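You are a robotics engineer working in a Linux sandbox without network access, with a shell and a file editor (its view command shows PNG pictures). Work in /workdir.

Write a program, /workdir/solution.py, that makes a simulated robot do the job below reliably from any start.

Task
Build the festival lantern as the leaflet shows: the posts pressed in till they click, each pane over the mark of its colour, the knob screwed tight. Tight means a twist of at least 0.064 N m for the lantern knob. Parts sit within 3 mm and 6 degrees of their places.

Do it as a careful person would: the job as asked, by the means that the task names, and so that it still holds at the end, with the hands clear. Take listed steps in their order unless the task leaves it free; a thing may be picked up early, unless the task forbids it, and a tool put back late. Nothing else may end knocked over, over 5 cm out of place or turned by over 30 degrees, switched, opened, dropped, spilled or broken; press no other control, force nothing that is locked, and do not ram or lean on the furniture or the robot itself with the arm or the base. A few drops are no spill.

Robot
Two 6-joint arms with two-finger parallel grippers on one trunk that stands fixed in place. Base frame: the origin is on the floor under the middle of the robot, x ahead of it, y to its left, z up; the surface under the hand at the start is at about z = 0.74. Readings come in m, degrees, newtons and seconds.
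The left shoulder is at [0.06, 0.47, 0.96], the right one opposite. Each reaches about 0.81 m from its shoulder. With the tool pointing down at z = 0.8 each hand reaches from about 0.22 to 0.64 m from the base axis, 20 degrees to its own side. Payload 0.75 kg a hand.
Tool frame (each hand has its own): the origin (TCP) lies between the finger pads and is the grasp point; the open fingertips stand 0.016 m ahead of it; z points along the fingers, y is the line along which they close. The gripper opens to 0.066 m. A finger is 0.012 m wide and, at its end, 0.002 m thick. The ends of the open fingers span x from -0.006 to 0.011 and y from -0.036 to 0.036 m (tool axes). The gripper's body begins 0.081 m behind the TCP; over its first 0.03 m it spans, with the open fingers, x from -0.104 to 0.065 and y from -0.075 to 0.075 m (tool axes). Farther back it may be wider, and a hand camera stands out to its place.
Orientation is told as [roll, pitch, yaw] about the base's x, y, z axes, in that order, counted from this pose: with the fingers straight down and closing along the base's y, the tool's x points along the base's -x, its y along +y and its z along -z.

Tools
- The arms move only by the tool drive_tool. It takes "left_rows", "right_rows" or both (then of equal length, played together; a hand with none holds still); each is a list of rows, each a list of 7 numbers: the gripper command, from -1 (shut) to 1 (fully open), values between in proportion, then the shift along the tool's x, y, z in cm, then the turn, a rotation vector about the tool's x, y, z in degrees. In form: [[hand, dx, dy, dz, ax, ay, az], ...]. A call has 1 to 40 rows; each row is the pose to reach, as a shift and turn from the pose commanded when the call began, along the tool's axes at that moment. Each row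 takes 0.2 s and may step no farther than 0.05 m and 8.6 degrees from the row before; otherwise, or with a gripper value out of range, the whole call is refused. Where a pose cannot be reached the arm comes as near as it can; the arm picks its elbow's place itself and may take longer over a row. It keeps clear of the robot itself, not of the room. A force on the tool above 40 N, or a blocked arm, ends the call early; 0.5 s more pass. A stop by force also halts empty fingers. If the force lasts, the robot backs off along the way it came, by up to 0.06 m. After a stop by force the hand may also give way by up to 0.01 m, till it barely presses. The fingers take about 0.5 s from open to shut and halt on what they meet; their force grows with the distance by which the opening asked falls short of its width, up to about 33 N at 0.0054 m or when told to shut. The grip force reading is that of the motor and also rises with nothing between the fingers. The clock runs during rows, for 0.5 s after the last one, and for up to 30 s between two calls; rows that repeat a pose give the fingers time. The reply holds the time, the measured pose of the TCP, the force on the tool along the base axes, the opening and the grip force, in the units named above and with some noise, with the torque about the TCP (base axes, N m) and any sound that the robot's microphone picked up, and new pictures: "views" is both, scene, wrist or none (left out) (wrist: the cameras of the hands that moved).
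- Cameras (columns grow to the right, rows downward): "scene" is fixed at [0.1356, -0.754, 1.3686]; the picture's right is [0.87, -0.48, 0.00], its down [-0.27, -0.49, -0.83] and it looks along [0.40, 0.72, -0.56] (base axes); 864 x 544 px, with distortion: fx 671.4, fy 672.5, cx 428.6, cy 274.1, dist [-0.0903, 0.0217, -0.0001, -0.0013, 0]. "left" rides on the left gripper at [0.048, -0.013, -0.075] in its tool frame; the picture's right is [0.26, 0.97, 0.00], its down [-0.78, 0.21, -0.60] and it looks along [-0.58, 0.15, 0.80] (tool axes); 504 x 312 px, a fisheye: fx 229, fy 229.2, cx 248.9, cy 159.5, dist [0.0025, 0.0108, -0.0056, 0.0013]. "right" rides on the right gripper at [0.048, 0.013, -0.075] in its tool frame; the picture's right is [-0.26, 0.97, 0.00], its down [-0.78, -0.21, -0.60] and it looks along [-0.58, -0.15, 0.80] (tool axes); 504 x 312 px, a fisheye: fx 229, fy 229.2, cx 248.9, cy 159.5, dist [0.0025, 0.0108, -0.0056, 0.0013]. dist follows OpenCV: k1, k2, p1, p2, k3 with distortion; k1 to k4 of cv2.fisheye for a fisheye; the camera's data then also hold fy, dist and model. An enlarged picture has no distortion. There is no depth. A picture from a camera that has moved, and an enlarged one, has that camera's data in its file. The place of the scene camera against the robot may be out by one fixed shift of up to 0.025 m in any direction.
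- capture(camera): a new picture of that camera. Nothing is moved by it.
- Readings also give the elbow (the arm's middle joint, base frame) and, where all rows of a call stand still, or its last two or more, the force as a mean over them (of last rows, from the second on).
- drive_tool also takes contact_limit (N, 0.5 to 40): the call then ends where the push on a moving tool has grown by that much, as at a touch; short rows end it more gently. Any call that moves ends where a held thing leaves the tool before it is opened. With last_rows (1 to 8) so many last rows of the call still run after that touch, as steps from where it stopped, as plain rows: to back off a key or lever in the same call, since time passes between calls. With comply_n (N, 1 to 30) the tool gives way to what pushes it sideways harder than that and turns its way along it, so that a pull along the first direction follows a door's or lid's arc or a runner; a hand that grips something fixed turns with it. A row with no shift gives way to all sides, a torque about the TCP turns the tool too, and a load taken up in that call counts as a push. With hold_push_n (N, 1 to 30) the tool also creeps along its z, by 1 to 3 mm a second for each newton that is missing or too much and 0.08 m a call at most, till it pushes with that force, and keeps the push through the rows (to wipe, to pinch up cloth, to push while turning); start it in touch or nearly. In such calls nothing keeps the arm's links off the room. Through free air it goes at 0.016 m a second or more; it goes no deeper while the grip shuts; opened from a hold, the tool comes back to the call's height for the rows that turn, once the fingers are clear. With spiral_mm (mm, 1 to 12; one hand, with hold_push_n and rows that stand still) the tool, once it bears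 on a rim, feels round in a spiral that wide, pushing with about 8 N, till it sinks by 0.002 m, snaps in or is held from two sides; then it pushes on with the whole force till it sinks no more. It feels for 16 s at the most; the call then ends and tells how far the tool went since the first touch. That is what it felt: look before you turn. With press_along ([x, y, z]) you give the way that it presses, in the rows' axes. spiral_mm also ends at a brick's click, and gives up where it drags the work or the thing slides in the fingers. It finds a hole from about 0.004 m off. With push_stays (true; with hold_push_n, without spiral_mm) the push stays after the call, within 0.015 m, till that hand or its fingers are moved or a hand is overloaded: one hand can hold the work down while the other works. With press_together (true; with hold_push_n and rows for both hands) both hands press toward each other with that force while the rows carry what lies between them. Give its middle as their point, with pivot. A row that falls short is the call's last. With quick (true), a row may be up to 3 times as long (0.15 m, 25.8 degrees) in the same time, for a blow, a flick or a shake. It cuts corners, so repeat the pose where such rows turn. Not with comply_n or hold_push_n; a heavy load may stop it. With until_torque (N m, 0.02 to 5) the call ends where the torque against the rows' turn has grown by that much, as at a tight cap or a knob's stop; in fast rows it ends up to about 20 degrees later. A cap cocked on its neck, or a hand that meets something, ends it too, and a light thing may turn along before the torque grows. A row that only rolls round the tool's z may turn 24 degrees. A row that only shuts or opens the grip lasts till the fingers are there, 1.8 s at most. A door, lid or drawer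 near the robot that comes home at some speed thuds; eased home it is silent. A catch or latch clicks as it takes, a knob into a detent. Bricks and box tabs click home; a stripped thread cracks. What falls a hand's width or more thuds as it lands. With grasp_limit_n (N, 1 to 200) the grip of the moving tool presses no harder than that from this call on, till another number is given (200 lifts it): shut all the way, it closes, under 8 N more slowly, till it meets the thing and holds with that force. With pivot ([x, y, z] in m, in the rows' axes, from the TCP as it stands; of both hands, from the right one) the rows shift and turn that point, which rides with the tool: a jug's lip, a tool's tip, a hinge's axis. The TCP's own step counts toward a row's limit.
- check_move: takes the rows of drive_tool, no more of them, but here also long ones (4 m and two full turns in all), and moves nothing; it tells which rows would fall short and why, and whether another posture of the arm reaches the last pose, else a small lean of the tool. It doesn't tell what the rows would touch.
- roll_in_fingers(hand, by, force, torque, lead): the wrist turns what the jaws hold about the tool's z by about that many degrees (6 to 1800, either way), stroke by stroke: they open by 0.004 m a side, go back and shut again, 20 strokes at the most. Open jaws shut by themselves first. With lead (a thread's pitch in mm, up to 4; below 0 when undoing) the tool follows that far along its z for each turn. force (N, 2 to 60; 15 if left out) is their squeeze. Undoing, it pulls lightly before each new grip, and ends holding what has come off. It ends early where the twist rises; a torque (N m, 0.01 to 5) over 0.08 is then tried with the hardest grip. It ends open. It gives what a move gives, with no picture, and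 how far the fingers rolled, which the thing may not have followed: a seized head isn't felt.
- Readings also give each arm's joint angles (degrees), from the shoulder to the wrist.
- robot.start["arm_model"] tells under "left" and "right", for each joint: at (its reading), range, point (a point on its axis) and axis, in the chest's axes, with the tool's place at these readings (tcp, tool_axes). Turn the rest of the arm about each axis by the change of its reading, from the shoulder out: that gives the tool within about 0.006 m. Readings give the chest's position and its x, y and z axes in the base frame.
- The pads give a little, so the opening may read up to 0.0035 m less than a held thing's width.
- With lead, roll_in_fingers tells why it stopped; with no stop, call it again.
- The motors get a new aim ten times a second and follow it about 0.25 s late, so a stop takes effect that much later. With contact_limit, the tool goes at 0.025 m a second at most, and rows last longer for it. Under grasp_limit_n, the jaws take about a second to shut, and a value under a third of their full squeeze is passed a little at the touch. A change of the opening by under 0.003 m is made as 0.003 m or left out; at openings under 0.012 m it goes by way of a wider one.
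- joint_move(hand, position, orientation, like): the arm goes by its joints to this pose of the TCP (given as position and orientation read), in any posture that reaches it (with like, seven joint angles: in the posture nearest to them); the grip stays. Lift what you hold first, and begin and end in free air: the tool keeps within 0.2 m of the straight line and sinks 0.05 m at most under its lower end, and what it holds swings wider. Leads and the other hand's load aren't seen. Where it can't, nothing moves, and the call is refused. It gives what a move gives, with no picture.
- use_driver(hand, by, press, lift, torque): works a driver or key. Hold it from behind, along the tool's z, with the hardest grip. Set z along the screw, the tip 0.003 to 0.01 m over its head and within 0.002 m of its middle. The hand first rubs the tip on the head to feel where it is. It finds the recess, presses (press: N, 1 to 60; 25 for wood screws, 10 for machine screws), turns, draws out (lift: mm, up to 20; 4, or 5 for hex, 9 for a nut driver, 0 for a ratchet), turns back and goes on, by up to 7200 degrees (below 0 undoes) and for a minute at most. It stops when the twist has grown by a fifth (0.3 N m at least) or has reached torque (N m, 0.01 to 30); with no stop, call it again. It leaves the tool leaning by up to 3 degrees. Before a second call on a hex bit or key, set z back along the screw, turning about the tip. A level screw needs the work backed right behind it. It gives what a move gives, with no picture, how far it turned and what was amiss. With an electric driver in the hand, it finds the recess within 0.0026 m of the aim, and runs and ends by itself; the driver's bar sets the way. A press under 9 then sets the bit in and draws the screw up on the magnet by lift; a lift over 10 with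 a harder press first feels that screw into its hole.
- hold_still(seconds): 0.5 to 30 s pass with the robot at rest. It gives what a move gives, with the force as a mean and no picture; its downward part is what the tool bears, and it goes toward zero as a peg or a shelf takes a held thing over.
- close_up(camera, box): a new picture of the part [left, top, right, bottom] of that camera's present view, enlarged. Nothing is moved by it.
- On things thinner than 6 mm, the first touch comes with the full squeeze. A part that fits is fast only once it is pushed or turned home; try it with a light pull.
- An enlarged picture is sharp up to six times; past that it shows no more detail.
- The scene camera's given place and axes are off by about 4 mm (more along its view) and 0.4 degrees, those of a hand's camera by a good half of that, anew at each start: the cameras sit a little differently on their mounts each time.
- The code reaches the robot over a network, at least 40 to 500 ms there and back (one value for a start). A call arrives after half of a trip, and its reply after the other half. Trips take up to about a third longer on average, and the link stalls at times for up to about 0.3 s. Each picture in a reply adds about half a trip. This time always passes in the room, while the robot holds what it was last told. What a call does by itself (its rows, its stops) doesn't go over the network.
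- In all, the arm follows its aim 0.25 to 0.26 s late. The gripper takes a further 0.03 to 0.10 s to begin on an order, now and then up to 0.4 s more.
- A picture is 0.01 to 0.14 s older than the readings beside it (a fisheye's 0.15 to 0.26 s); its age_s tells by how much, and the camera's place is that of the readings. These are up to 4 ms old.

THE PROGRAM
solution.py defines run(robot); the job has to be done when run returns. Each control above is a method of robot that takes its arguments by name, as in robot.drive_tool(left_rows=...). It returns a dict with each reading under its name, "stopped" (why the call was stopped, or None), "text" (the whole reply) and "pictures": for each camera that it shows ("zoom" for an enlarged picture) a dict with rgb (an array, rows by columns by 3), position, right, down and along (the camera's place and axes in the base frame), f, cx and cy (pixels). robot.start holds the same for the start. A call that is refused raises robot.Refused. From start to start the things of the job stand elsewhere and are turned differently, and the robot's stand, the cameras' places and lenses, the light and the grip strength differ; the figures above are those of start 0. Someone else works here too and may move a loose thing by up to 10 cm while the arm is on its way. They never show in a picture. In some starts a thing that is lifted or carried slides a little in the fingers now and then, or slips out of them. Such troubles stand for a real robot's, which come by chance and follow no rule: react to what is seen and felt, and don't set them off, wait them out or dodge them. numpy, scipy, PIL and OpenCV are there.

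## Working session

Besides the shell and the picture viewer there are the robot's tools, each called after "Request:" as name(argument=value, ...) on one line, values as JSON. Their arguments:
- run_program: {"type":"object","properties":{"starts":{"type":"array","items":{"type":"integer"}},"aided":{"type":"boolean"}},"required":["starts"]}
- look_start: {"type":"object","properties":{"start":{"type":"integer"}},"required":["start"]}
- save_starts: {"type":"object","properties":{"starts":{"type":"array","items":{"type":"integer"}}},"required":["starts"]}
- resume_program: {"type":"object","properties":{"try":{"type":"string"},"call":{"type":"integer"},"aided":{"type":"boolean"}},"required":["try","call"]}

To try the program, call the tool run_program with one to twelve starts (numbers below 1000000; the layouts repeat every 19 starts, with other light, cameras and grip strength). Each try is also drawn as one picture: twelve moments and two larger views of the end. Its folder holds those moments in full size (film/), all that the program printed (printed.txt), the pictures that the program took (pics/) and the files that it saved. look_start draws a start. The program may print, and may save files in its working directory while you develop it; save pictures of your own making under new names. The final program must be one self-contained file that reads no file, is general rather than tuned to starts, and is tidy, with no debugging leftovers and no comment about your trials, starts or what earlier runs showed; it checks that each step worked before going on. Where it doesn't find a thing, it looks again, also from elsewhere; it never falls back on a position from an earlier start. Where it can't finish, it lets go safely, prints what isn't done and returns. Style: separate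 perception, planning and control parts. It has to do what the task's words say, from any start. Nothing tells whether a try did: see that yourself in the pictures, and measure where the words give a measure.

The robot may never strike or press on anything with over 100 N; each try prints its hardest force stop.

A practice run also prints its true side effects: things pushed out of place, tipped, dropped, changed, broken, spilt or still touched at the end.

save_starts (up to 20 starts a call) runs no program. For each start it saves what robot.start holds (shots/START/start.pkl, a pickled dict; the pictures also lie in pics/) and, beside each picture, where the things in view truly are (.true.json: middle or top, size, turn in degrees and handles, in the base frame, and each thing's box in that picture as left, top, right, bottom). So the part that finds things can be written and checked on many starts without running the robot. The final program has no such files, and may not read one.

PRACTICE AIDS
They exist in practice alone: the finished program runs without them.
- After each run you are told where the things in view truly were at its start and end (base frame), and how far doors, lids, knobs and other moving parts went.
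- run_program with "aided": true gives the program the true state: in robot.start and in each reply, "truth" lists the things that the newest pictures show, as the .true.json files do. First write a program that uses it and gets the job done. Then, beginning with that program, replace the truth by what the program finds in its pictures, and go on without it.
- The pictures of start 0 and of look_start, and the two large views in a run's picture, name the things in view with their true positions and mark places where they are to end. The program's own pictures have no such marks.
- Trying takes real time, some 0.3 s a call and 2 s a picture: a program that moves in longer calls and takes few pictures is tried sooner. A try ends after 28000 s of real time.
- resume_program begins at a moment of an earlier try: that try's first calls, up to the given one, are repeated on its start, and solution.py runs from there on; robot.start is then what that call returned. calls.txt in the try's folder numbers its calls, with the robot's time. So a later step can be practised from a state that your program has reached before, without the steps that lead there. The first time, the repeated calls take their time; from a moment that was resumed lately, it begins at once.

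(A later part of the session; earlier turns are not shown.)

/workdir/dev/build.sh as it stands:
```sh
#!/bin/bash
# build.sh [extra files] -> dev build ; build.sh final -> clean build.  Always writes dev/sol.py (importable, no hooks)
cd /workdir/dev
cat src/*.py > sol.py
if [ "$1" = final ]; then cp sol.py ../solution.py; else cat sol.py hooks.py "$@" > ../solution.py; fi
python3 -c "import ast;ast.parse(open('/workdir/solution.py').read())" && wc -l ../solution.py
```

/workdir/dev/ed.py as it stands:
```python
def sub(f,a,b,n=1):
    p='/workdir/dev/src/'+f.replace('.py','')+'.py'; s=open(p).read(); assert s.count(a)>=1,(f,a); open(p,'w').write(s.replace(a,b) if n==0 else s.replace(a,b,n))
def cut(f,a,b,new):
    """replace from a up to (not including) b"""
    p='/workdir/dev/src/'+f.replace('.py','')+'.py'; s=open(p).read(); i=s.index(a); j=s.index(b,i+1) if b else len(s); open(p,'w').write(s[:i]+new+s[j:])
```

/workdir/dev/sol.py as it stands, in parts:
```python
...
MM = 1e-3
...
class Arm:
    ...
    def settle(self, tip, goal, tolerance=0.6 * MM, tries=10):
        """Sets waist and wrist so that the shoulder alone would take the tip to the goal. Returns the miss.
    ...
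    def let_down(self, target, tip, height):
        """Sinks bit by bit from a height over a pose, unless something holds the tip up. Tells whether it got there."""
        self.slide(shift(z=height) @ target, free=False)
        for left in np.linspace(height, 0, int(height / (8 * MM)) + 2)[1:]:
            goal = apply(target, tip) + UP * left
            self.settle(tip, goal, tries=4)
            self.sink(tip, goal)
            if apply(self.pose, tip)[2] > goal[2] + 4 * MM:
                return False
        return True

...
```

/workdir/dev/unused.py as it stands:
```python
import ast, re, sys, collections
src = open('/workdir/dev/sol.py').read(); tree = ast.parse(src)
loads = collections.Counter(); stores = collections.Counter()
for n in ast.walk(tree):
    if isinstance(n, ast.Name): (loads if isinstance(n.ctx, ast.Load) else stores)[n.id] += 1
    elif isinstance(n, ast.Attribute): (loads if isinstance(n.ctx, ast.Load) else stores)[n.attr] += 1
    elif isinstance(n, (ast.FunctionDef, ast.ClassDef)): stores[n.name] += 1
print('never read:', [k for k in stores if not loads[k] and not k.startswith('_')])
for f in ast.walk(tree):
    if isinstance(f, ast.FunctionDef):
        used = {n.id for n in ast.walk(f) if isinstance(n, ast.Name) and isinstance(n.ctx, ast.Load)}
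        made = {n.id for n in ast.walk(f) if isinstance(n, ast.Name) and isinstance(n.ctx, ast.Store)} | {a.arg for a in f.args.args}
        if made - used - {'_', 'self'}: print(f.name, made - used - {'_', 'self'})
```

```bash
cd /workdir/dev && python3 - <<'E'
from ed import *
sub('f_arm','''            self.settle(tip, goal, tries=4)
''','''            if left > 10 * MM:
                self.settle(tip, goal, tries=4)
''')
E
./build.sh final; python3 unused.py; grep -n '.\{121,\}' sol.py; rm -rf src_049; cp -r src src_049; cp ../solution.py final_049.py; grep -n "open(\|truth\|pickle\|print(" ../solution.py; head -32 ../solution.py
```

```text
2536 ../solution.py
never read: ['run']
2532:        print(f"Stopped at {job.steps[0][0]}: {trouble}.")
2533:        print("Not done:", ", ".join(name for name, _ in job.steps))
2536:        print("The lantern is built and its knob is tight.")
"""Builds the festival lantern: candle, six posts, six panes, crown ring, dome and knob.

The parts of this file:
  Geometry     poses and convex solids
  Shapes       models of the things and of the hand
  Perception   finding things in the pictures of the hand cameras and fitting their poses
  Planning     kinematics, the known world, free routes and the choice of grips
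  Control      driving an arm with soft joints
  Looking      moving the cameras about to keep the known world up to date
  The job      the steps of the leaflet, their checks, and what is done after a setback

Units are metres, radians and newtons.
"""
import contextlib
import functools
import itertools

import cv2
import numpy as np
from scipy.optimize import least_squares
from scipy.spatial import ConvexHull
from scipy.spatial.transform import Rotation

MM = 1e-3
DEG = np.pi / 180
UP = np.array([0.0, 0.0, 1.0])
FINGERS_DOWN = np.diag([-1.0, 1.0, -1.0])
inv = np.linalg.inv
norm = np.linalg.norm


class Trouble(Exception):
```

Request:
run_program(starts=[234,235,236,237,238,239,240,241,242,243,244,246])

```text
start 234: the program ran to its end; ended at 1289 s after 728 calls; force stops 0; side effects: none; picture: runs/049_start234/film.png
truly, at the start (base frame, m): lantern base middle [0.387, -0.153, 0.751], turned 13.0 degrees; electric candle middle [0.604, -0.514, 0.769], turned -167.0 degrees; pink lantern pane middle [0.4, 0.188, 0.796], turned -85.0 degrees; orange lantern pane middle [0.263, 0.175, 0.796], turned -85.0 degrees; teal lantern pane middle [0.446, 0.193, 0.796], turned -85.0 degrees; pink lantern pane middle [0.492, 0.197, 0.796], turned -85.0 degrees; orange lantern pane middle [0.354, 0.184, 0.796], turned -85.0 degrees; teal lantern pane middle [0.309, 0.18, 0.796], turned -85.0 degrees; lantern crown ring middle [0.312, -0.44, 0.757], turned -90.0 degrees; lantern dome middle [0.448, -0.44, 0.776], turned -90.0 degrees; lantern post middle [0.274, 0.056, 0.81], turned -85.0 degrees; lantern post middle [0.32, 0.06, 0.81], turned -85.0 degrees; lantern post middle [0.366, 0.065, 0.81], turned -85.0 degrees; lantern post middle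 [0.411, 0.069, 0.81], turned -85.0 degrees; lantern post middle [0.457, 0.073, 0.81], turned -85.0 degrees; lantern post middle [0.503, 0.077, 0.81], turned -85.0 degrees
truly, at the end (base frame, m): lantern base middle [0.291, -0.078, 0.751], turned -123.0 degrees; pink lantern pane middle [0.287, -0.132, 0.814], turned 176.0 degrees; orange lantern pane middle [0.336, -0.108, 0.814], turned 57.0 degrees; teal lantern pane middle [0.243, -0.102, 0.814], turned -64.0 degrees; pink lantern pane middle [0.294, -0.025, 0.814], turned -4.0 degrees; orange lantern pane middle [0.246, -0.048, 0.814], turned -124.0 degrees; teal lantern pane middle [0.339, -0.055, 0.814], turned 116.0 degrees; lantern crown ring middle [0.29, -0.079, 0.873], turned -63.0 degrees; lantern dome middle [0.291, -0.08, 0.904], turned -73.0 degrees; lantern post middle [0.263, -0.023, 0.813], turned -63.0 degrees; lantern post middle [0.325, -0.027, 0.813], turned 58.0 degrees; lantern post middle [0.229, -0.075, 0.813], turned 117.0 degrees; lantern post middle [0.353, -0.082, 0.813], turned -2.0 degrees; lantern post middle [0.256, -0.13, 0.813], turned 57.0 degrees; lantern post middle [0.318, -0.134, 0.813], turned 57.0 degrees; lantern knob middle [0.291, -0.08, 0.938], turned -5.0 degrees
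The lantern is built and its knob is tight.

start 235: the program ran to its end; ended at 1326 s after 709 calls; force stops 0; side effects: none; picture: runs/049_start235/film.png
truly, at the start (base frame, m): lantern base middle [0.289, -0.085, 0.751], turned -21.0 degrees; electric candle middle [0.541, -0.349, 0.769], turned -47.0 degrees; pink lantern pane middle [0.363, 0.277, 0.796], turned -92.0 degrees; orange lantern pane middle [0.225, 0.282, 0.796], turned -92.0 degrees; teal lantern pane middle [0.408, 0.275, 0.796], turned -92.0 degrees; pink lantern pane middle [0.454, 0.273, 0.796], turned -92.0 degrees; orange lantern pane middle [0.317, 0.278, 0.796], turned -92.0 degrees; teal lantern pane middle [0.271, 0.28, 0.796], turned -92.0 degrees; lantern crown ring middle [0.262, -0.34, 0.757], turned -90.0 degrees; lantern dome middle [0.398, -0.34, 0.776], turned -90.0 degrees; lantern post middle [0.22, 0.162, 0.81], turned -92.0 degrees; lantern post middle [0.266, 0.16, 0.81], turned -92.0 degrees; lantern post middle [0.312, 0.159, 0.81], turned -92.0 degrees; lantern post middle [0.358, 0.157, 0.81], turned -92.0 degrees; lantern post middle [0.404, 0.155, 0.81], turned -92.0 degrees; lantern post middle [0.45, 0.153, 0.81], turned -92.0 degrees
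truly, at the end (base frame, m): lantern base middle [0.296, -0.024, 0.751], turned -157.0 degrees; electric candle middle [0.296, -0.024, 0.785], turned -179.0 degrees; pink lantern pane middle [0.263, -0.066, 0.814], turned 142.0 degrees; orange lantern pane middle [0.317, -0.074, 0.814], turned -157.0 degrees; teal lantern pane middle [0.242, -0.016, 0.814], turned -97.0 degrees; pink lantern pane middle [0.328, 0.019, 0.814], turned -37.0 degrees; orange lantern pane middle [0.276, 0.026, 0.814], turned 22.0 degrees; teal lantern pane middle [0.349, -0.031, 0.814], turned 83.0 degrees; lantern crown ring middle [0.296, -0.025, 0.873], turned -37.0 degrees; lantern dome middle [0.297, -0.025, 0.904], turned -90.0 degrees; lantern post middle [0.247, 0.014, 0.813], turned 22.0 degrees; lantern post middle [0.304, 0.038, 0.813], turned 23.0 degrees; lantern post middle [0.239, -0.048, 0.813], turned 21.0 degrees; lantern post middle [0.353, 0.0, 0.813], turned 22.0 degrees; lantern post middle [0.345, -0.062, 0.813], turned 22.0 degrees; lantern post middle [0.288, -0.085, 0.813], turned 82.0 degrees
The lantern is built and its knob is tight.

start 236: the program ran to its end; ended at 1041 s after 664 calls; force stops 0; side effects: none; picture: runs/049_start236/film.png
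truly, at the start (base frame, m): lantern base middle [0.404, 0.092, 0.751], turned 29.0 degrees; electric candle middle [0.666, -0.153, 0.769], turned -180.0 degrees; pink lantern pane middle [0.45, 0.417, 0.796], turned -89.0 degrees; orange lantern pane middle [0.312, 0.414, 0.796], turned -89.0 degrees; teal lantern pane middle [0.496, 0.417, 0.796], turned -89.0 degrees; pink lantern pane middle [0.542, 0.418, 0.796], turned -89.0 degrees; orange lantern pane middle [0.404, 0.416, 0.796], turned -89.0 degrees; teal lantern pane middle [0.358, 0.415, 0.796], turned -89.0 degrees; lantern crown ring middle [0.362, -0.19, 0.757], turned -90.0 degrees; lantern dome middle [0.376, -0.371, 0.772], turned -39.0 degrees; lantern post middle [0.314, 0.294, 0.81], turned -89.0 degrees; lantern post middle [0.36, 0.295, 0.81], turned -89.0 degrees; lantern post middle [0.406, 0.296, 0.81], turned -89.0 degrees; lantern post middle [0.452, 0.297, 0.81], turned -89.0 degrees; lantern post middle [0.498, 0.297, 0.81], turned -89.0 degrees; lantern post middle [0.544, 0.298, 0.81], turned -89.0 degrees
truly, at the end (base frame, m): lantern base middle [0.297, 0.024, 0.751], turned -155.0 degrees; electric candle middle [0.297, 0.024, 0.783], turned 124.0 degrees; pink lantern pane middle [0.266, -0.02, 0.814], turned 145.0 degrees; orange lantern pane middle [0.319, -0.025, 0.814], turned -156.0 degrees; teal lantern pane middle [0.243, 0.029, 0.814], turned -95.0 degrees; pink lantern pane middle [0.327, 0.068, 0.814], turned -35.0 degrees; orange lantern pane middle [0.275, 0.073, 0.814], turned 25.0 degrees; teal lantern pane middle [0.35, 0.019, 0.814], turned 85.0 degrees; lantern crown ring middle [0.297, 0.025, 0.873], turned -35.0 degrees; lantern dome middle [0.296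, 0.025, 0.904], turned -44.0 degrees; lantern post middle [0.303, 0.086, 0.813], turned 25.0 degrees; lantern post middle [0.246, 0.06, 0.813], turned 24.0 degrees; lantern post middle [0.353, 0.05, 0.813], turned 24.0 degrees; lantern post middle [0.24, -0.002, 0.813], turned 25.0 degrees; lantern post middle [0.291, -0.038, 0.813], turned 25.0 degrees; lantern post middle [0.347, -0.012, 0.813], turned 25.0 degrees
The lantern is built and its knob is tight.

start 237: the program ran to its end; ended at 1061 s after 673 calls; force stops 0; side effects: none; picture: runs/049_start237/film.png
truly, at the start (base frame, m): lantern base middle [0.282, -0.071, 0.751], turned 20.0 degrees; electric candle middle [0.483, -0.266, 0.769], turned 124.0 degrees; pink lantern pane middle [0.361, 0.22, 0.796], turned -92.0 degrees; orange lantern pane middle [0.223, 0.225, 0.796], turned -92.0 degrees; teal lantern pane middle [0.407, 0.218, 0.796], turned -92.0 degrees; pink lantern pane middle [0.453, 0.216, 0.796], turned -92.0 degrees; orange lantern pane middle [0.315, 0.222, 0.796], turned -92.0 degrees; teal lantern pane middle [0.269, 0.224, 0.796], turned -92.0 degrees; lantern crown ring middle [0.262, -0.39, 0.757], turned -90.0 degrees; lantern dome middle [0.398, -0.39, 0.776], turned -90.0 degrees; lantern post middle [0.218, 0.105, 0.81], turned -92.0 degrees; lantern post middle [0.264, 0.104, 0.81], turned -92.0 degrees; lantern post middle [0.31, 0.102, 0.81], turned -92.0 degrees; lantern post middle [0.356, 0.1, 0.81], turned -92.0 degrees; lantern post middle [0.402, 0.098, 0.81], turned -92.0 degrees; lantern post middle [0.448, 0.096, 0.81], turned -92.0 degrees
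truly, at the end (base frame, m): lantern base middle [0.292, -0.058, 0.751], turned -124.0 degrees; electric candle middle [0.292, -0.058, 0.783], turned -1.0 degrees; pink lantern pane middle [0.289, -0.111, 0.814], turned 176.0 degrees; orange lantern pane middle [0.337, -0.088, 0.814], turned 56.0 degrees; teal lantern pane middle [0.243, -0.081, 0.814], turned -64.0 degrees; pink lantern pane middle [0.296, -0.003, 0.814], turned -4.0 degrees; orange lantern pane middle [0.247, -0.027, 0.814], turned -124.0 degrees; teal lantern pane middle [0.34, -0.034, 0.814], turned 116.0 degrees; lantern crown ring middle [0.292, -0.058, 0.873], turned -64.0 degrees; lantern dome middle [0.291, -0.059, 0.904], turned -80.0 degrees; lantern post middle [0.264, -0.002, 0.813], turned 57.0 degrees; lantern post middle [0.23, -0.054, 0.813], turned 57.0 degrees; lantern post middle [0.326, -0.006, 0.813], turned 56.0 degrees; lantern post middle [0.257, -0.109, 0.813], turned 56.0 degrees; lantern post middle [0.354, -0.062, 0.813], turned 57.0 degrees; lantern post middle [0.319, -0.113, 0.813], turned 116.0 degrees
The lantern is built and its knob is tight.

start 238: the program ran to its end; ended at 1155 s after 698 calls; force stops 0; side effects: none; picture: runs/049_start238/film.png
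truly, at the start (base frame, m): lantern base middle [0.301, -0.003, 0.751], turned -170.0 degrees; electric candle middle [0.536, -0.252, 0.769], turned 10.0 degrees; pink lantern pane middle [0.403, 0.312, 0.796], turned -92.0 degrees; orange lantern pane middle [0.266, 0.317, 0.796], turned -92.0 degrees; teal lantern pane middle [0.449, 0.31, 0.796], turned -92.0 degrees; pink lantern pane middle [0.495, 0.308, 0.796], turned -92.0 degrees; orange lantern pane middle [0.358, 0.314, 0.796], turned -92.0 degrees; teal lantern pane middle [0.312, 0.315, 0.796], turned -92.0 degrees; lantern crown ring middle [0.312, -0.29, 0.757], turned -90.0 degrees; lantern dome middle [0.456, -0.365, 0.777], turned 155.0 degrees; lantern post middle [0.261, 0.197, 0.81], turned -92.0 degrees; lantern post middle [0.307, 0.195, 0.81], turned -92.0 degrees; lantern post middle [0.353, 0.194, 0.81], turned -92.0 degrees; lantern post middle [0.399, 0.192, 0.81], turned -92.0 degrees; lantern post middle [0.445, 0.19, 0.81], turned -92.0 degrees; lantern post middle [0.491, 0.188, 0.81], turned -92.0 degrees
truly, at the end (base frame, m): lantern base middle [0.302, -0.007, 0.751], turned 23.0 degrees; pink lantern pane middle [0.271, -0.051, 0.814], turned 144.0 degrees; orange lantern pane middle [0.323, -0.057, 0.814], turned -156.0 degrees; teal lantern pane middle [0.249, -0.002, 0.814], turned -97.0 degrees; pink lantern pane middle [0.335, 0.036, 0.814], turned -37.0 degrees; orange lantern pane middle [0.281, 0.042, 0.814], turned 23.0 degrees; teal lantern pane middle [0.356, -0.014, 0.814], turned 83.0 degrees; lantern crown ring middle [0.302, -0.008, 0.873], turned -37.0 degrees; lantern dome middle [0.302, -0.007, 0.904], turned 68.0 degrees; lantern post middle [0.253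, 0.03, 0.813], turned 23.0 degrees; lantern post middle [0.31, 0.054, 0.813], turned 23.0 degrees; lantern post middle [0.245, -0.032, 0.813], turned 23.0 degrees; lantern post middle [0.359, 0.017, 0.813], turned 23.0 degrees; lantern post middle [0.295, -0.069, 0.813], turned 23.0 degrees; lantern post middle [0.352, -0.044, 0.813], turned 83.0 degrees; lantern knob middle [0.302, -0.007, 0.938], turned -162.0 degrees
The lantern is built and its knob is tight.

start 239: the program ran to its end; ended at 1243 s after 715 calls; force stops 0; side effects: none; picture: runs/049_start239/film.png
truly, at the start (base frame, m): lantern base middle [0.378, -0.059, 0.751], turned -171.0 degrees; electric candle middle [0.455, -0.252, 0.773], turned -90.0 degrees; pink lantern pane middle [0.386, 0.272, 0.796], turned -82.0 degrees; orange lantern pane middle [0.25, 0.253, 0.796], turned -82.0 degrees; teal lantern pane middle [0.432, 0.278, 0.796], turned -82.0 degrees; pink lantern pane middle [0.478, 0.284, 0.796], turned -82.0 degrees; orange lantern pane middle [0.341, 0.265, 0.796], turned -82.0 degrees; teal lantern pane middle [0.295, 0.259, 0.796], turned -82.0 degrees; lantern crown ring middle [0.312, -0.34, 0.757], turned -90.0 degrees; lantern dome middle [0.448, -0.34, 0.776], turned -90.0 degrees; lantern post middle [0.266, 0.134, 0.81], turned -82.0 degrees; lantern post middle [0.311, 0.14, 0.81], turned -82.0 degrees; lantern post middle [0.357, 0.147, 0.81], turned -82.0 degrees; lantern post middle [0.402, 0.153, 0.81], turned -82.0 degrees; lantern post middle [0.448, 0.159, 0.81], turned -82.0 degrees; lantern post middle [0.494, 0.165, 0.81], turned -82.0 degrees
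truly, at the end (base frame, m): lantern base middle [0.317, -0.01, 0.751], turned 22.0 degrees; electric candle middle [0.317, -0.009, 0.784], turned 91.0 degrees; pink lantern pane middle [0.284, -0.052, 0.814], turned 142.0 degrees; orange lantern pane middle [0.337, -0.059, 0.814], turned 23.0 degrees; teal lantern pane middle [0.263, -0.002, 0.814], turned -98.0 degrees; pink lantern pane middle [0.35, 0.033, 0.814], turned -38.0 degrees; orange lantern pane middle [0.297, 0.041, 0.814], turned 22.0 degrees; teal lantern pane middle [0.37, -0.017, 0.814], turned 83.0 degrees; lantern crown ring middle [0.316, -0.01, 0.873], turned -38.0 degrees; lantern dome middle [0.315, -0.011, 0.904], turned -103.0 degrees; lantern post middle [0.268, 0.028, 0.813], turned 23.0 degrees; lantern post middle [0.325, 0.052, 0.813], turned 23.0 degrees; lantern post middle [0.259, -0.033, 0.813], turned 22.0 degrees; lantern post middle [0.374, 0.014, 0.813], turned 22.0 degrees; lantern post middle [0.309, -0.071, 0.813], turned 22.0 degrees; lantern post middle [0.366, -0.047, 0.813], turned 82.0 degrees
The lantern is built and its knob is tight.

start 240: the program ran to its end; ended at 1139 s after 738 calls; force stops 0; side effects: none; picture: runs/049_start240/film.png
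truly, at the start (base frame, m): lantern base middle [0.454, -0.102, 0.751], turned -122.0 degrees; electric candle middle [0.678, -0.467, 0.769], turned 171.0 degrees; pink lantern pane middle [0.512, 0.212, 0.796], turned -90.0 degrees; orange lantern pane middle [0.374, 0.213, 0.796], turned -90.0 degrees; teal lantern pane middle [0.558, 0.212, 0.796], turned -90.0 degrees; pink lantern pane middle [0.604, 0.212, 0.796], turned -90.0 degrees; orange lantern pane middle [0.466, 0.213, 0.796], turned -90.0 degrees; teal lantern pane middle [0.42, 0.213, 0.796], turned -90.0 degrees; lantern crown ring middle [0.412, -0.39, 0.757], turned -90.0 degrees; lantern dome middle [0.548, -0.39, 0.776], turned -90.0 degrees; lantern post middle [0.373, 0.093, 0.81], turned -90.0 degrees; lantern post middle [0.419, 0.093, 0.81], turned -90.0 degrees; lantern post middle [0.465, 0.093, 0.81], turned -90.0 degrees; lantern post middle [0.511, 0.092, 0.81], turned -90.0 degrees; lantern post middle [0.557, 0.092, 0.81], turned -90.0 degrees; lantern post middle [0.603, 0.092, 0.81], turned -90.0 degrees
truly, at the end (base frame, m): lantern base middle [0.34, -0.047, 0.751], turned 64.0 degrees; pink lantern pane middle [0.344, -0.101, 0.814], turned -176.0 degrees; orange lantern pane middle [0.388, -0.071, 0.814], turned 64.0 degrees; teal lantern pane middle [0.295, -0.077, 0.814], turned -57.0 degrees; pink lantern pane middle [0.337, 0.006, 0.814], turned 3.0 degrees; orange lantern pane middle [0.292, -0.023, 0.814], turned -117.0 degrees; teal lantern pane middle [0.385, -0.018, 0.814], turned 123.0 degrees; lantern crown ring middle [0.339, -0.047, 0.873], turned -56.0 degrees; lantern dome middle [0.34, -0.049, 0.904], turned -53.0 degrees; lantern post middle [0.305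, 0.004, 0.813], turned -55.0 degrees; lantern post middle [0.278, -0.051, 0.813], turned 125.0 degrees; lantern post middle [0.367, 0.008, 0.813], turned 64.0 degrees; lantern post middle [0.312, -0.103, 0.813], turned 64.0 degrees; lantern post middle [0.402, -0.043, 0.813], turned 63.0 degrees; lantern post middle [0.374, -0.099, 0.813], turned 64.0 degrees; lantern knob middle [0.34, -0.049, 0.938], turned -106.0 degrees
The lantern is built and its knob is tight.

start 241: the program ran to its end; ended at 1341 s after 730 calls; force stops 0; side effects: none; picture: runs/049_start241/film.png
truly, at the start (base frame, m): lantern base middle [0.363, -0.008, 0.751], turned 40.0 degrees; electric candle middle [0.583, -0.184, 0.769], turned -52.0 degrees; pink lantern pane middle [0.464, 0.306, 0.796], turned -88.0 degrees; orange lantern pane middle [0.326, 0.3, 0.796], turned -88.0 degrees; teal lantern pane middle [0.509, 0.307, 0.796], turned -88.0 degrees; pink lantern pane middle [0.555, 0.309, 0.796], turned -88.0 degrees; orange lantern pane middle [0.418, 0.304, 0.796], turned -88.0 degrees; teal lantern pane middle [0.372, 0.302, 0.796], turned -88.0 degrees; lantern crown ring middle [0.362, -0.29, 0.757], turned -90.0 degrees; lantern dome middle [0.505, -0.304, 0.776], turned 168.0 degrees; lantern post middle [0.33, 0.18, 0.81], turned -88.0 degrees; lantern post middle [0.376, 0.182, 0.81], turned -88.0 degrees; lantern post middle [0.422, 0.184, 0.81], turned -88.0 degrees; lantern post middle [0.468, 0.186, 0.81], turned -88.0 degrees; lantern post middle [0.514, 0.187, 0.81], turned -88.0 degrees; lantern post middle [0.56, 0.189, 0.81], turned -88.0 degrees
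truly, at the end (base frame, m): lantern base middle [0.317, -0.012, 0.751], turned -153.0 degrees; pink lantern pane middle [0.287, -0.057, 0.814], turned 147.0 degrees; orange lantern pane middle [0.341, -0.061, 0.814], turned 27.0 degrees; teal lantern pane middle [0.263, -0.009, 0.814], turned -93.0 degrees; pink lantern pane middle [0.347, 0.032, 0.814], turned -33.0 degrees; orange lantern pane middle [0.292, 0.036, 0.814], turned -153.0 degrees; teal lantern pane middle [0.37, -0.015, 0.814], turned 88.0 degrees; lantern crown ring middle [0.317, -0.013, 0.873], turned -93.0 degrees; lantern dome middle [0.316, -0.013, 0.904], turned 168.0 degrees; lantern post middle [0.32, 0.05, 0.813], turned 26.0 degrees; lantern post middle [0.265, 0.022, 0.813], turned 27.0 degrees; lantern post middle [0.372, 0.015, 0.813], turned 27.0 degrees; lantern post middle [0.261, -0.04, 0.813], turned 26.0 degrees; lantern post middle [0.369, -0.046, 0.813], turned 26.0 degrees; lantern post middle [0.313, -0.074, 0.813], turned 86.0 degrees; lantern knob middle [0.316, -0.013, 0.938], turned -4.0 degrees
The lantern is built and its knob is tight.

start 242: the program ran to its end; ended at 1246 s after 739 calls; force stops 0; side effects: none; picture: runs/049_start242/film.png
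truly, at the start (base frame, m): lantern base middle [0.425, -0.002, 0.751], turned 30.0 degrees; electric candle middle [0.686, -0.346, 0.769], turned 154.0 degrees; pink lantern pane middle [0.462, 0.315, 0.796], turned -99.0 degrees; orange lantern pane middle [0.325, 0.336, 0.796], turned -99.0 degrees; teal lantern pane middle [0.507, 0.308, 0.796], turned -99.0 degrees; pink lantern pane middle [0.553, 0.301, 0.796], turned -99.0 degrees; orange lantern pane middle [0.416, 0.322, 0.796], turned -99.0 degrees; teal lantern pane middle [0.371, 0.329, 0.796], turned -99.0 degrees; lantern crown ring middle [0.362, -0.29, 0.757], turned -90.0 degrees; lantern dome middle [0.498, -0.29, 0.776], turned -90.0 degrees; lantern post middle [0.307, 0.217, 0.81], turned -99.0 degrees; lantern post middle [0.353, 0.21, 0.81], turned -99.0 degrees; lantern post middle [0.398, 0.203, 0.81], turned -99.0 degrees; lantern post middle [0.444, 0.196, 0.81], turned -99.0 degrees; lantern post middle [0.489, 0.189, 0.81], turned -99.0 degrees; lantern post middle [0.535, 0.183, 0.81], turned -99.0 degrees
truly, at the end (base frame, m): lantern base middle [0.31, -0.014, 0.751], turned -155.0 degrees; pink lantern pane middle [0.279, -0.057, 0.814], turned 145.0 degrees; orange lantern pane middle [0.333, -0.063, 0.814], turned -155.0 degrees; teal lantern pane middle [0.257, -0.009, 0.814], turned -95.0 degrees; pink lantern pane middle [0.341, 0.031, 0.814], turned -35.0 degrees; orange lantern pane middle [0.287, 0.035, 0.814], turned 25.0 degrees; teal lantern pane middle [0.364, -0.018, 0.814], turned 86.0 degrees; lantern crown ring middle [0.31, -0.014, 0.873], turned -95.0 degrees; lantern dome middle [0.31, -0.016, 0.904], turned -64.0 degrees; lantern post middle [0.259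, 0.022, 0.813], turned 26.0 degrees; lantern post middle [0.316, 0.048, 0.813], turned 25.0 degrees; lantern post middle [0.254, -0.04, 0.813], turned 25.0 degrees; lantern post middle [0.366, 0.012, 0.813], turned 25.0 degrees; lantern post middle [0.305, -0.076, 0.813], turned 24.0 degrees; lantern post middle [0.361, -0.05, 0.813], turned 25.0 degrees; lantern knob middle [0.31, -0.016, 0.938], turned -174.0 degrees
The lantern is built and its knob is tight.

start 243: the program ran to its end; ended at 1306 s after 713 calls; force stops 0; side effects: none; picture: runs/049_start243/film.png
truly, at the start (base frame, m): lantern base middle [0.446, 0.049, 0.751], turned 176.0 degrees; electric candle middle [0.58, -0.139, 0.769], turned -96.0 degrees; pink lantern pane middle [0.48, 0.385, 0.796], turned -98.0 degrees; orange lantern pane middle [0.343, 0.404, 0.796], turned -98.0 degrees; teal lantern pane middle [0.525, 0.379, 0.796], turned -98.0 degrees; pink lantern pane middle [0.571, 0.373, 0.796], turned -98.0 degrees; orange lantern pane middle [0.434, 0.391, 0.796], turned -98.0 degrees; teal lantern pane middle [0.389, 0.398, 0.796], turned -98.0 degrees; lantern crown ring middle [0.362, -0.24, 0.757], turned -90.0 degrees; lantern dome middle [0.498, -0.24, 0.776], turned -90.0 degrees; lantern post middle [0.327, 0.285, 0.81], turned -98.0 degrees; lantern post middle [0.373, 0.279, 0.81], turned -98.0 degrees; lantern post middle [0.418, 0.273, 0.81], turned -98.0 degrees; lantern post middle [0.464, 0.266, 0.81], turned -98.0 degrees; lantern post middle [0.51, 0.26, 0.81], turned -98.0 degrees; lantern post middle [0.555, 0.254, 0.81], turned -98.0 degrees
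truly, at the end (base frame, m): lantern base middle [0.311, -0.007, 0.751], turned 24.0 degrees; electric candle middle [0.31, -0.007, 0.783], turned 127.0 degrees; pink lantern pane middle [0.279, -0.05, 0.814], turned 143.0 degrees; orange lantern pane middle [0.332, -0.056, 0.814], turned 24.0 degrees; teal lantern pane middle [0.257, 0.0, 0.814], turned -97.0 degrees; orange lantern pane middle [0.289, 0.043, 0.814], turned 24.0 degrees; teal lantern pane middle [0.364, -0.012, 0.814], turned 84.0 degrees; lantern crown ring middle [0.31, -0.007, 0.873], turned -36.0 degrees; lantern dome middle [0.309, -0.008, 0.904], turned -64.0 degrees; lantern post middle [0.261, 0.03, 0.813], turned 24.0 degrees; lantern post middle [0.317, 0.055, 0.813], turned 24.0 degrees; lantern post middle [0.254, -0.031, 0.813], turned 24.0 degrees; lantern post middle [0.367, 0.018, 0.813], turned 24.0 degrees; lantern post middle [0.36, -0.043, 0.813], turned 24.0 degrees; lantern post middle [0.304, -0.068, 0.813], turned 24.0 degrees; lantern knob middle [0.309, -0.008, 0.938], turned 37.0 degrees
The lantern is built and its knob is tight.

start 244: the program ran to its end; ended at 1051 s after 662 calls; force stops 0; side effects: none; picture: runs/049_start244/film.png
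truly, at the start (base frame, m): lantern base middle [0.274, -0.092, 0.751], turned 178.0 degrees; electric candle middle [0.484, -0.224, 0.769], turned -169.0 degrees; pink lantern pane middle [0.37, 0.288, 0.796], turned -95.0 degrees; orange lantern pane middle [0.232, 0.3, 0.796], turned -95.0 degrees; teal lantern pane middle [0.416, 0.284, 0.796], turned -95.0 degrees; pink lantern pane middle [0.461, 0.28, 0.796], turned -95.0 degrees; orange lantern pane middle [0.324, 0.292, 0.796], turned -95.0 degrees; teal lantern pane middle [0.278, 0.296, 0.796], turned -95.0 degrees; lantern crown ring middle [0.262, -0.34, 0.757], turned -90.0 degrees; lantern dome middle [0.333, -0.512, 0.772], turned 87.0 degrees; lantern post middle [0.222, 0.181, 0.81], turned -95.0 degrees; lantern post middle [0.268, 0.177, 0.81], turned -95.0 degrees; lantern post middle [0.314, 0.173, 0.81], turned -95.0 degrees; lantern post middle [0.359, 0.169, 0.81], turned -95.0 degrees; lantern post middle [0.405, 0.165, 0.81], turned -95.0 degrees; lantern post middle [0.451, 0.161, 0.81], turned -95.0 degrees
truly, at the end (base frame, m): lantern base middle [0.294, -0.029, 0.751], turned 22.0 degrees; pink lantern pane middle [0.26, -0.07, 0.814], turned 141.0 degrees; orange lantern pane middle [0.313, -0.079, 0.814], turned -158.0 degrees; teal lantern pane middle [0.24, -0.02, 0.814], turned -98.0 degrees; pink lantern pane middle [0.327, 0.014, 0.814], turned -38.0 degrees; orange lantern pane middle [0.274, 0.022, 0.814], turned 21.0 degrees; teal lantern pane middle [0.347, -0.036, 0.814], turned 83.0 degrees; lantern crown ring middle [0.293, -0.029, 0.873], turned -98.0 degrees; lantern dome middle [0.293, -0.03, 0.904], turned 46.0 degrees; lantern post middle [0.245, 0.01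, 0.813], turned 21.0 degrees; lantern post middle [0.303, 0.033, 0.813], turned 22.0 degrees; lantern post middle [0.236, -0.051, 0.813], turned 21.0 degrees; lantern post middle [0.351, -0.006, 0.813], turned 21.0 degrees; lantern post middle [0.285, -0.09, 0.813], turned 21.0 degrees; lantern post middle [0.342, -0.067, 0.813], turned 21.0 degrees; lantern knob middle [0.293, -0.03, 0.938], turned 34.0 degrees
The lantern is built and its knob is tight.

start 246: the program ran to its end; ended at 1327 s after 750 calls; force stops 0; side effects: none; picture: runs/049_start246/film.png
truly, at the start (base frame, m): lantern base middle [0.366, -0.164, 0.751], turned -58.0 degrees; electric candle middle [0.58, -0.399, 0.769], turned 96.0 degrees; pink lantern pane middle [0.388, 0.165, 0.796], turned -90.0 degrees; orange lantern pane middle [0.25, 0.165, 0.796], turned -90.0 degrees; teal lantern pane middle [0.434, 0.165, 0.796], turned -90.0 degrees; pink lantern pane middle [0.48, 0.165, 0.796], turned -90.0 degrees; orange lantern pane middle [0.342, 0.165, 0.796], turned -90.0 degrees; teal lantern pane middle [0.296, 0.165, 0.796], turned -90.0 degrees; lantern crown ring middle [0.312, -0.44, 0.757], turned -90.0 degrees; lantern dome middle [0.448, -0.44, 0.776], turned -90.0 degrees; lantern post middle [0.25, 0.045, 0.81], turned -90.0 degrees; lantern post middle [0.296, 0.045, 0.81], turned -90.0 degrees; lantern post middle [0.342, 0.045, 0.81], turned -90.0 degrees; lantern post middle [0.388, 0.045, 0.81], turned -90.0 degrees; lantern post middle [0.434, 0.045, 0.81], turned -90.0 degrees; lantern post middle [0.48, 0.045, 0.81], turned -90.0 degrees
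truly, at the end (base frame, m): lantern base middle [0.286, -0.1, 0.751], turned 55.0 degrees; electric candle middle [0.285, -0.1, 0.783], turned -9.0 degrees; pink lantern pane middle [0.281, -0.153, 0.814], turned 174.0 degrees; orange lantern pane middle [0.33, -0.131, 0.814], turned 55.0 degrees; teal lantern pane middle [0.237, -0.122, 0.814], turned -65.0 degrees; pink lantern pane middle [0.29, -0.047, 0.814], turned -5.0 degrees; orange lantern pane middle [0.242, -0.068, 0.814], turned -125.0 degrees; teal lantern pane middle [0.334, -0.077, 0.814], turned 114.0 degrees; lantern crown ring middle [0.286, -0.1, 0.873], turned -65.0 degrees; lantern dome middle [0.285, -0.101, 0.904], turned -56.0 degrees; lantern post middle [0.26, -0.043, 0.813], turned -5.0 degrees; lantern post middle [0.321, -0.049, 0.813], turned 55.0 degrees; lantern post middle [0.224, -0.094, 0.813], turned 56.0 degrees; lantern post middle [0.347, -0.105, 0.813], turned -6.0 degrees; lantern post middle [0.25, -0.15, 0.813], turned 54.0 degrees; lantern post middle [0.311, -0.156, 0.813], turned 114.0 degrees
The lantern is built and its knob is tight.
```

```bash
cd /workdir; cmp solution.py dev/final_049.py && echo same; ls -d runs/049_* ; wc -l solution.py; for d in runs/049_*; do echo "== $d: $(tail -n 2 $d/printed.txt | tr '\n' '|' | cut -c1-200)"; done; head -5 $(ls -d runs/049_* | head -1)/calls.txt | cut -c1-300
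```

```text
same
runs/049_start234
runs/049_start235
runs/049_start236
runs/049_start237
runs/049_start238
runs/049_start239
runs/049_start240
runs/049_start241
runs/049_start242
runs/049_start243
runs/049_start244
runs/049_start246
2536 solution.py
== runs/049_start234: The lantern is built and its knob is tight.|
== runs/049_start235: The lantern is built and its knob is tight.|
== runs/049_start236: The lantern is built and its knob is tight.|
== runs/049_start237: The lantern is built and its knob is tight.|
== runs/049_start238: The lantern is built and its knob is tight.|
== runs/049_start239: The lantern is built and its knob is tight.|
== runs/049_start240: The lantern is built and its knob is tight.|
== runs/049_start241: The lantern is built and its knob is tight.|
== runs/049_start242: The lantern is built and its knob is tight.|
== runs/049_start243: The lantern is built and its knob is tight.|
== runs/049_start244: The lantern is built and its knob is tight.|
== runs/049_start246: The lantern is built and its knob is tight.|
1 0.9 s joint_move
2 1.9 s joint_move
3 5.8 s drive_tool
4 6.0 s capture
5 10.2 s drive_tool
```

```bash
cd /workdir; grep -i -c "left the tool\|thud\|slid\|slip" runs/049_*/calls.txt; grep -i "left the tool\|thud\|slid\|slip" runs/049_*/calls.txt | cut -c1-250 | head -20; ls runs/049_*235* | head -20
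```

```text
runs/049_start234/calls.txt:0
runs/049_start235/calls.txt:0
runs/049_start236/calls.txt:0
runs/049_start237/calls.txt:0
runs/049_start238/calls.txt:0
runs/049_start239/calls.txt:0
runs/049_start240/calls.txt:0
runs/049_start241/calls.txt:0
runs/049_start242/calls.txt:0
runs/049_start243/calls.txt:0
runs/049_start244/calls.txt:0
runs/049_start246/calls.txt:0
calls.txt
film
film.png
pics
printed.txt
solution.py
```

```bash
cd /workdir; for d in runs/049_*; do echo "$d calls=$(wc -l < $d/calls.txt) last=$(tail -1 $d/calls.txt) printed=$(wc -l < $d/printed.txt) rolls=$(grep -c roll_in $d/calls.txt)"; done; ls runs/049_start235/film; cut -d' ' -f4- runs/049_*/calls.txt | sort | uniq -c
```

```text
runs/049_start234 calls=728 last=728 1289.3 s drive_tool printed=1 rolls=0
runs/049_start235 calls=709 last=709 1325.4 s drive_tool printed=1 rolls=0
runs/049_start236 calls=664 last=664 1040.5 s drive_tool printed=1 rolls=0
runs/049_start237 calls=673 last=673 1061.2 s drive_tool printed=1 rolls=0
runs/049_start238 calls=698 last=698 1154.8 s drive_tool printed=1 rolls=0
runs/049_start239 calls=715 last=715 1242.9 s drive_tool printed=1 rolls=0
runs/049_start240 calls=738 last=738 1139.1 s drive_tool printed=1 rolls=0
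runs/049_start241 calls=730 last=730 1341.0 s drive_tool printed=1 rolls=0
runs/049_start242 calls=739 last=739 1245.6 s drive_tool printed=1 rolls=0
runs/049_start243 calls=713 last=713 1306.3 s drive_tool printed=1 rolls=0
runs/049_start244 calls=662 last=662 1051.3 s drive_tool printed=1 rolls=0
runs/049_start246 calls=750 last=750 1326.7 s drive_tool printed=1 rolls=0
00_0s.png
01_35s.png
02_82s.png
03_129s.png
04_210s.png
05_299s.png
06_469s.png
07_653s.png
08_808s.png
09_945s.png
10_1176s.png
11_1326s.png
    171 capture
   1867 close_up
   6445 drive_tool
     36 joint_move
```

View /workdir/runs/049_start235/film.png

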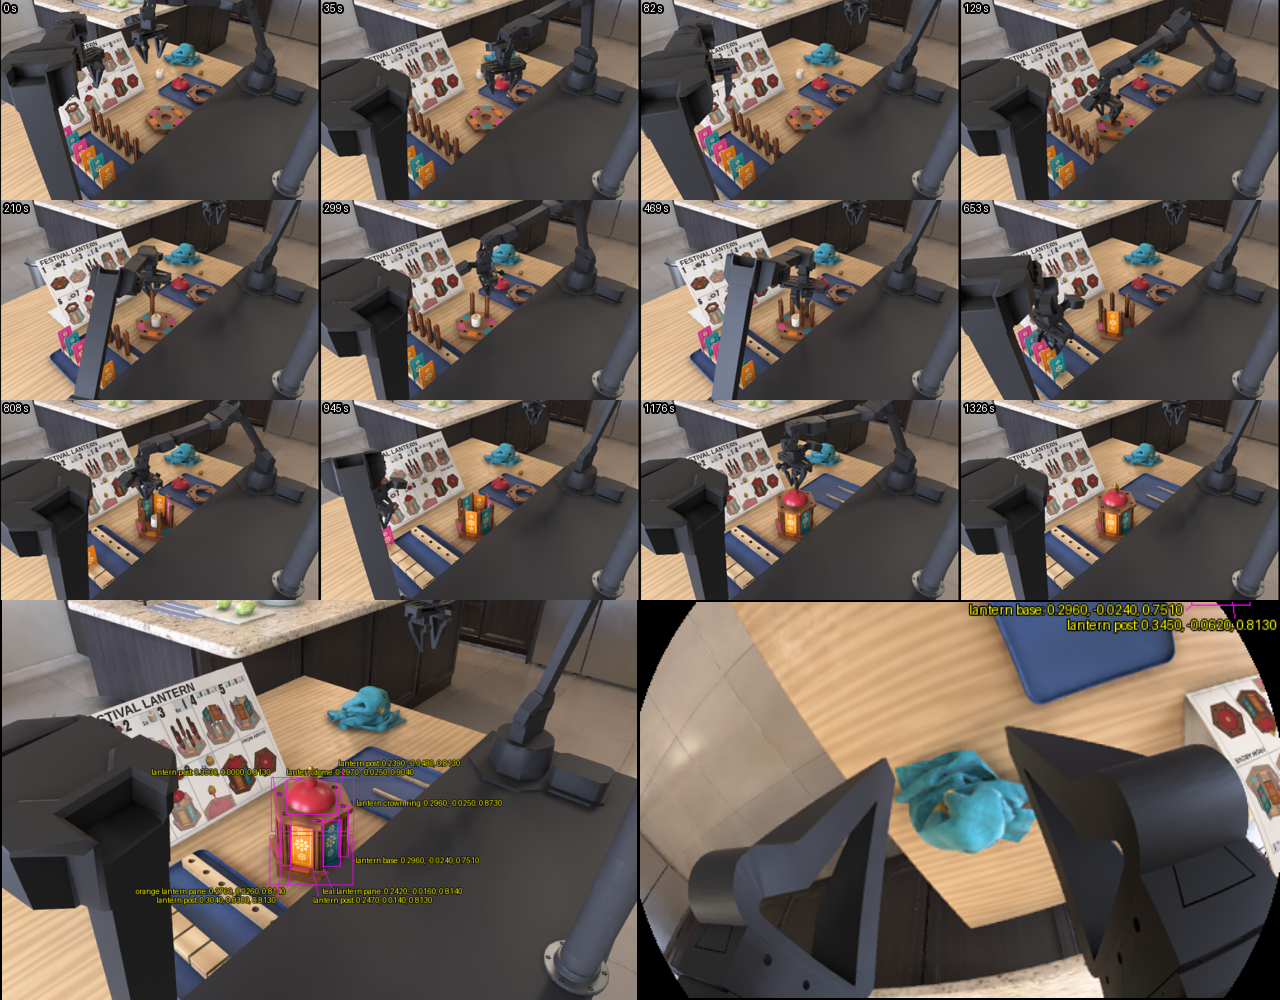

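```bash
cd /workdir; ls runs/049_start235/pics | wc -l; ls runs/049_start235/pics | head -80 | tr '\n' ' '; echo; sed -n 1,140p runs/049_start235/calls.txt | tr '\n' ';' | sed 's/drive_tool/d/g'; echo; grep -n -i "candle" solution.py | head -50
```

```text
332
000_left.json 000_left.png 000_right.json 000_right.png 000_scene.json 000_scene.png 005_right.json 005_right.png 007_right.json 007_right.png 009_zoom.json 009_zoom.png 012_right.json 012_right.png 013_zoom.json 013_zoom.png 016_right.json 016_right.png 017_zoom.json 017_zoom.png 020_right.json 020_right.png 021_zoom.json 021_zoom.png 024_right.json 024_right.png 025_zoom.json 025_zoom.png 029_left.json 029_left.png 030_zoom.json 030_zoom.png 034_left.json 034_left.png 035_zoom.json 035_zoom.png 038_left.json 038_left.png 039_zoom.json 039_zoom.png 042_left.json 042_left.png 043_zoom.json 043_zoom.png 046_left.json 046_left.png 047_zoom.json 047_zoom.png 050_left.json 050_left.png 051_zoom.json 051_zoom.png 054_zoom.json 054_zoom.png 055_zoom.json 055_zoom.png 060_right.json 060_right.png 061_zoom.json 061_zoom.png 062_zoom.json 062_zoom.png 063_zoom.json 063_zoom.png 064_zoom.json 064_zoom.png 065_zoom.json 065_zoom.png 069_zoom.json 069_zoom.png 082_zoom.json 082_zoom.png 085_zoom.json 085_zoom.png 092_zoom.json 092_zoom.png 095_zoom.json 095_zoom.png 096_zoom.json 096_zoom.png 
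1 0.9 s joint_move;2 2.1 s joint_move;3 5.3 s d;4 5.6 s capture;5 10.2 s d;6 10.5 s capture;7 11.7 s close_up;8 17.7 s d;9 18.1 s capture;10 19.4 s close_up;11 23.4 s d;12 23.8 s capture;13 25.1 s close_up;14 29.3 s d;15 29.7 s capture;16 30.9 s close_up;17 35.0 s d;18 35.4 s capture;19 36.6 s close_up;20 41.2 s d;21 45.7 s d;22 46.1 s capture;23 47.4 s close_up;24 53.0 s d;25 53.4 s capture;26 54.7 s close_up;27 58.3 s d;28 58.7 s capture;29 59.9 s close_up;30 63.8 s d;31 64.2 s capture;32 65.6 s close_up;33 70.7 s d;34 71.0 s capture;35 72.3 s close_up;36 76.1 s d;37 76.5 s capture;38 82.0 s close_up;39 84.5 s d;40 84.9 s close_up;41 88.3 s close_up;42 91.2 s d;43 93.9 s d;44 94.3 s capture;45 95.5 s close_up;46 96.4 s close_up;47 97.3 s close_up;48 98.2 s close_up;49 99.0 s close_up;50 114.4 s d;51 114.8 s close_up;52 116.8 s d;53 118.6 s d;54 120.1 s d;55 122.3 s d;56 123.8 s d;57 127.5 s d;58 129.2 s d;59 130.4 s d;60 131.9 s d;61 134.2 s d;62 134.6 s close_up;63 140.8 s d;64 141.2 s close_up;65 143.1 s d;66 144.9 s d;67 147.2 s d;68 149.2 s d;69 151.6 s d;70 151.9 s close_up;71 157.2 s d;72 157.6 s close_up;73 158.2 s close_up;74 160.1 s d;75 162.3 s d;76 163.8 s d;77 165.2 s d;78 167.5 s d;79 169.2 s d;80 171.0 s d;81 172.3 s d;82 173.5 s d;83 175.0 s d;84 177.5 s d;85 177.9 s close_up;86 182.5 s d;87 186.4 s d;88 186.8 s close_up;89 189.0 s d;90 191.2 s d;91 192.7 s d;92 195.0 s d;93 196.5 s d;94 199.0 s d;95 199.3 s close_up;96 205.2 s d;97 205.6 s close_up;98 206.3 s close_up;99 208.6 s d;100 210.3 s d;101 211.7 s d;102 213.2 s d;103 214.9 s d;104 217.1 s d;105 219.1 s d;106 221.0 s d;107 222.3 s d;108 223.6 s d;109 225.0 s d;110 228.0 s d;111 228.4 s close_up;112 232.9 s d;113 233.3 s close_up;114 235.5 s d;115 237.8 s d;116 239.4 s d;117 241.1 s d;118 243.3 s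 d;119 244.8 s d;120 247.4 s d;121 247.8 s close_up;122 253.4 s d;123 253.8 s close_up;124 254.3 s close_up;125 256.9 s d;126 258.1 s d;127 259.6 s d;128 261.1 s d;129 262.6 s d;130 264.1 s d;131 266.4 s d;132 268.5 s d;133 270.4 s d;134 271.6 s d;135 272.9 s d;136 274.5 s d;137 277.4 s d;138 277.7 s close_up;139 282.8 s d;140 286.8 s d;
1:"""Builds the festival lantern: candle, six posts, six panes, crown ring, dome and knob.
378:CANDLE = Shape(outlined=[lathe(np.array([(19, 0), (19, 38.5), (17.8, 40)]) * MM),
395:SHAPES = {"robot": ROBOT_PLATE, "leaflet": LEAFLET, "tray": TRAY, "rack": RACK, "base": BASE, "candle": CANDLE,
398:ROUND_KINDS = ("candle", "dome", "knob")
402:MIDDLES = {"candle": 21 * MM, "knob": 8 * MM, "dome": 15 * MM}
404:RESTING_TILTS = {"candle": (20, 70, 90, 110), "knob": (30, 60, 90, 110, 129, 148, 166), "dome": (13, 132)}
469:    "candle": Pattern([("wax", 4, band(0, 17), 0.4), ("wax", 22, band(0, 17), 0.3), ("wax", 41, band(9, 17), 0.3),
1205:    "candle": Handling(grips_at((0, 0, 31), ROUND, (15, 25, 35)), 38, 62, ROUND, 6, 25, 25),
1221:    panes, posts, candles, rings, domes = ([part.local for part in parts if part.kind == kind]
1222:                                           for kind in ("pane", "post", "candle", "ring", "dome"))
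1231:    if candles:
1232:        return grips_at((0, 0, 14), ROUND, (0, 15)), HANDLING["candle"]
1722:SIGNS = {"base": (22 * MM, 0.25, 0.56), "rack": (0, 0.3, 0.55), "tray": (0, 0.25, 0.4), "candle": (0, 0.3, 0.65),
1993:        self.base, self.tray, self.rack, self.candle, self.ring, self.dome, self.knob = (
1994:            self.world.add(kind, NOWHERE) for kind in ("base", "tray", "rack", "candle", "ring", "dome", "knob"))
2001:            ("the candle", self.set_candle),
2027:        loose = [self.tray, self.ring, self.dome, self.candle, self.knob]
2309:    def set_candle(self):
2310:        self.mount("right", self.candle, shift(z=-RECESS))
```

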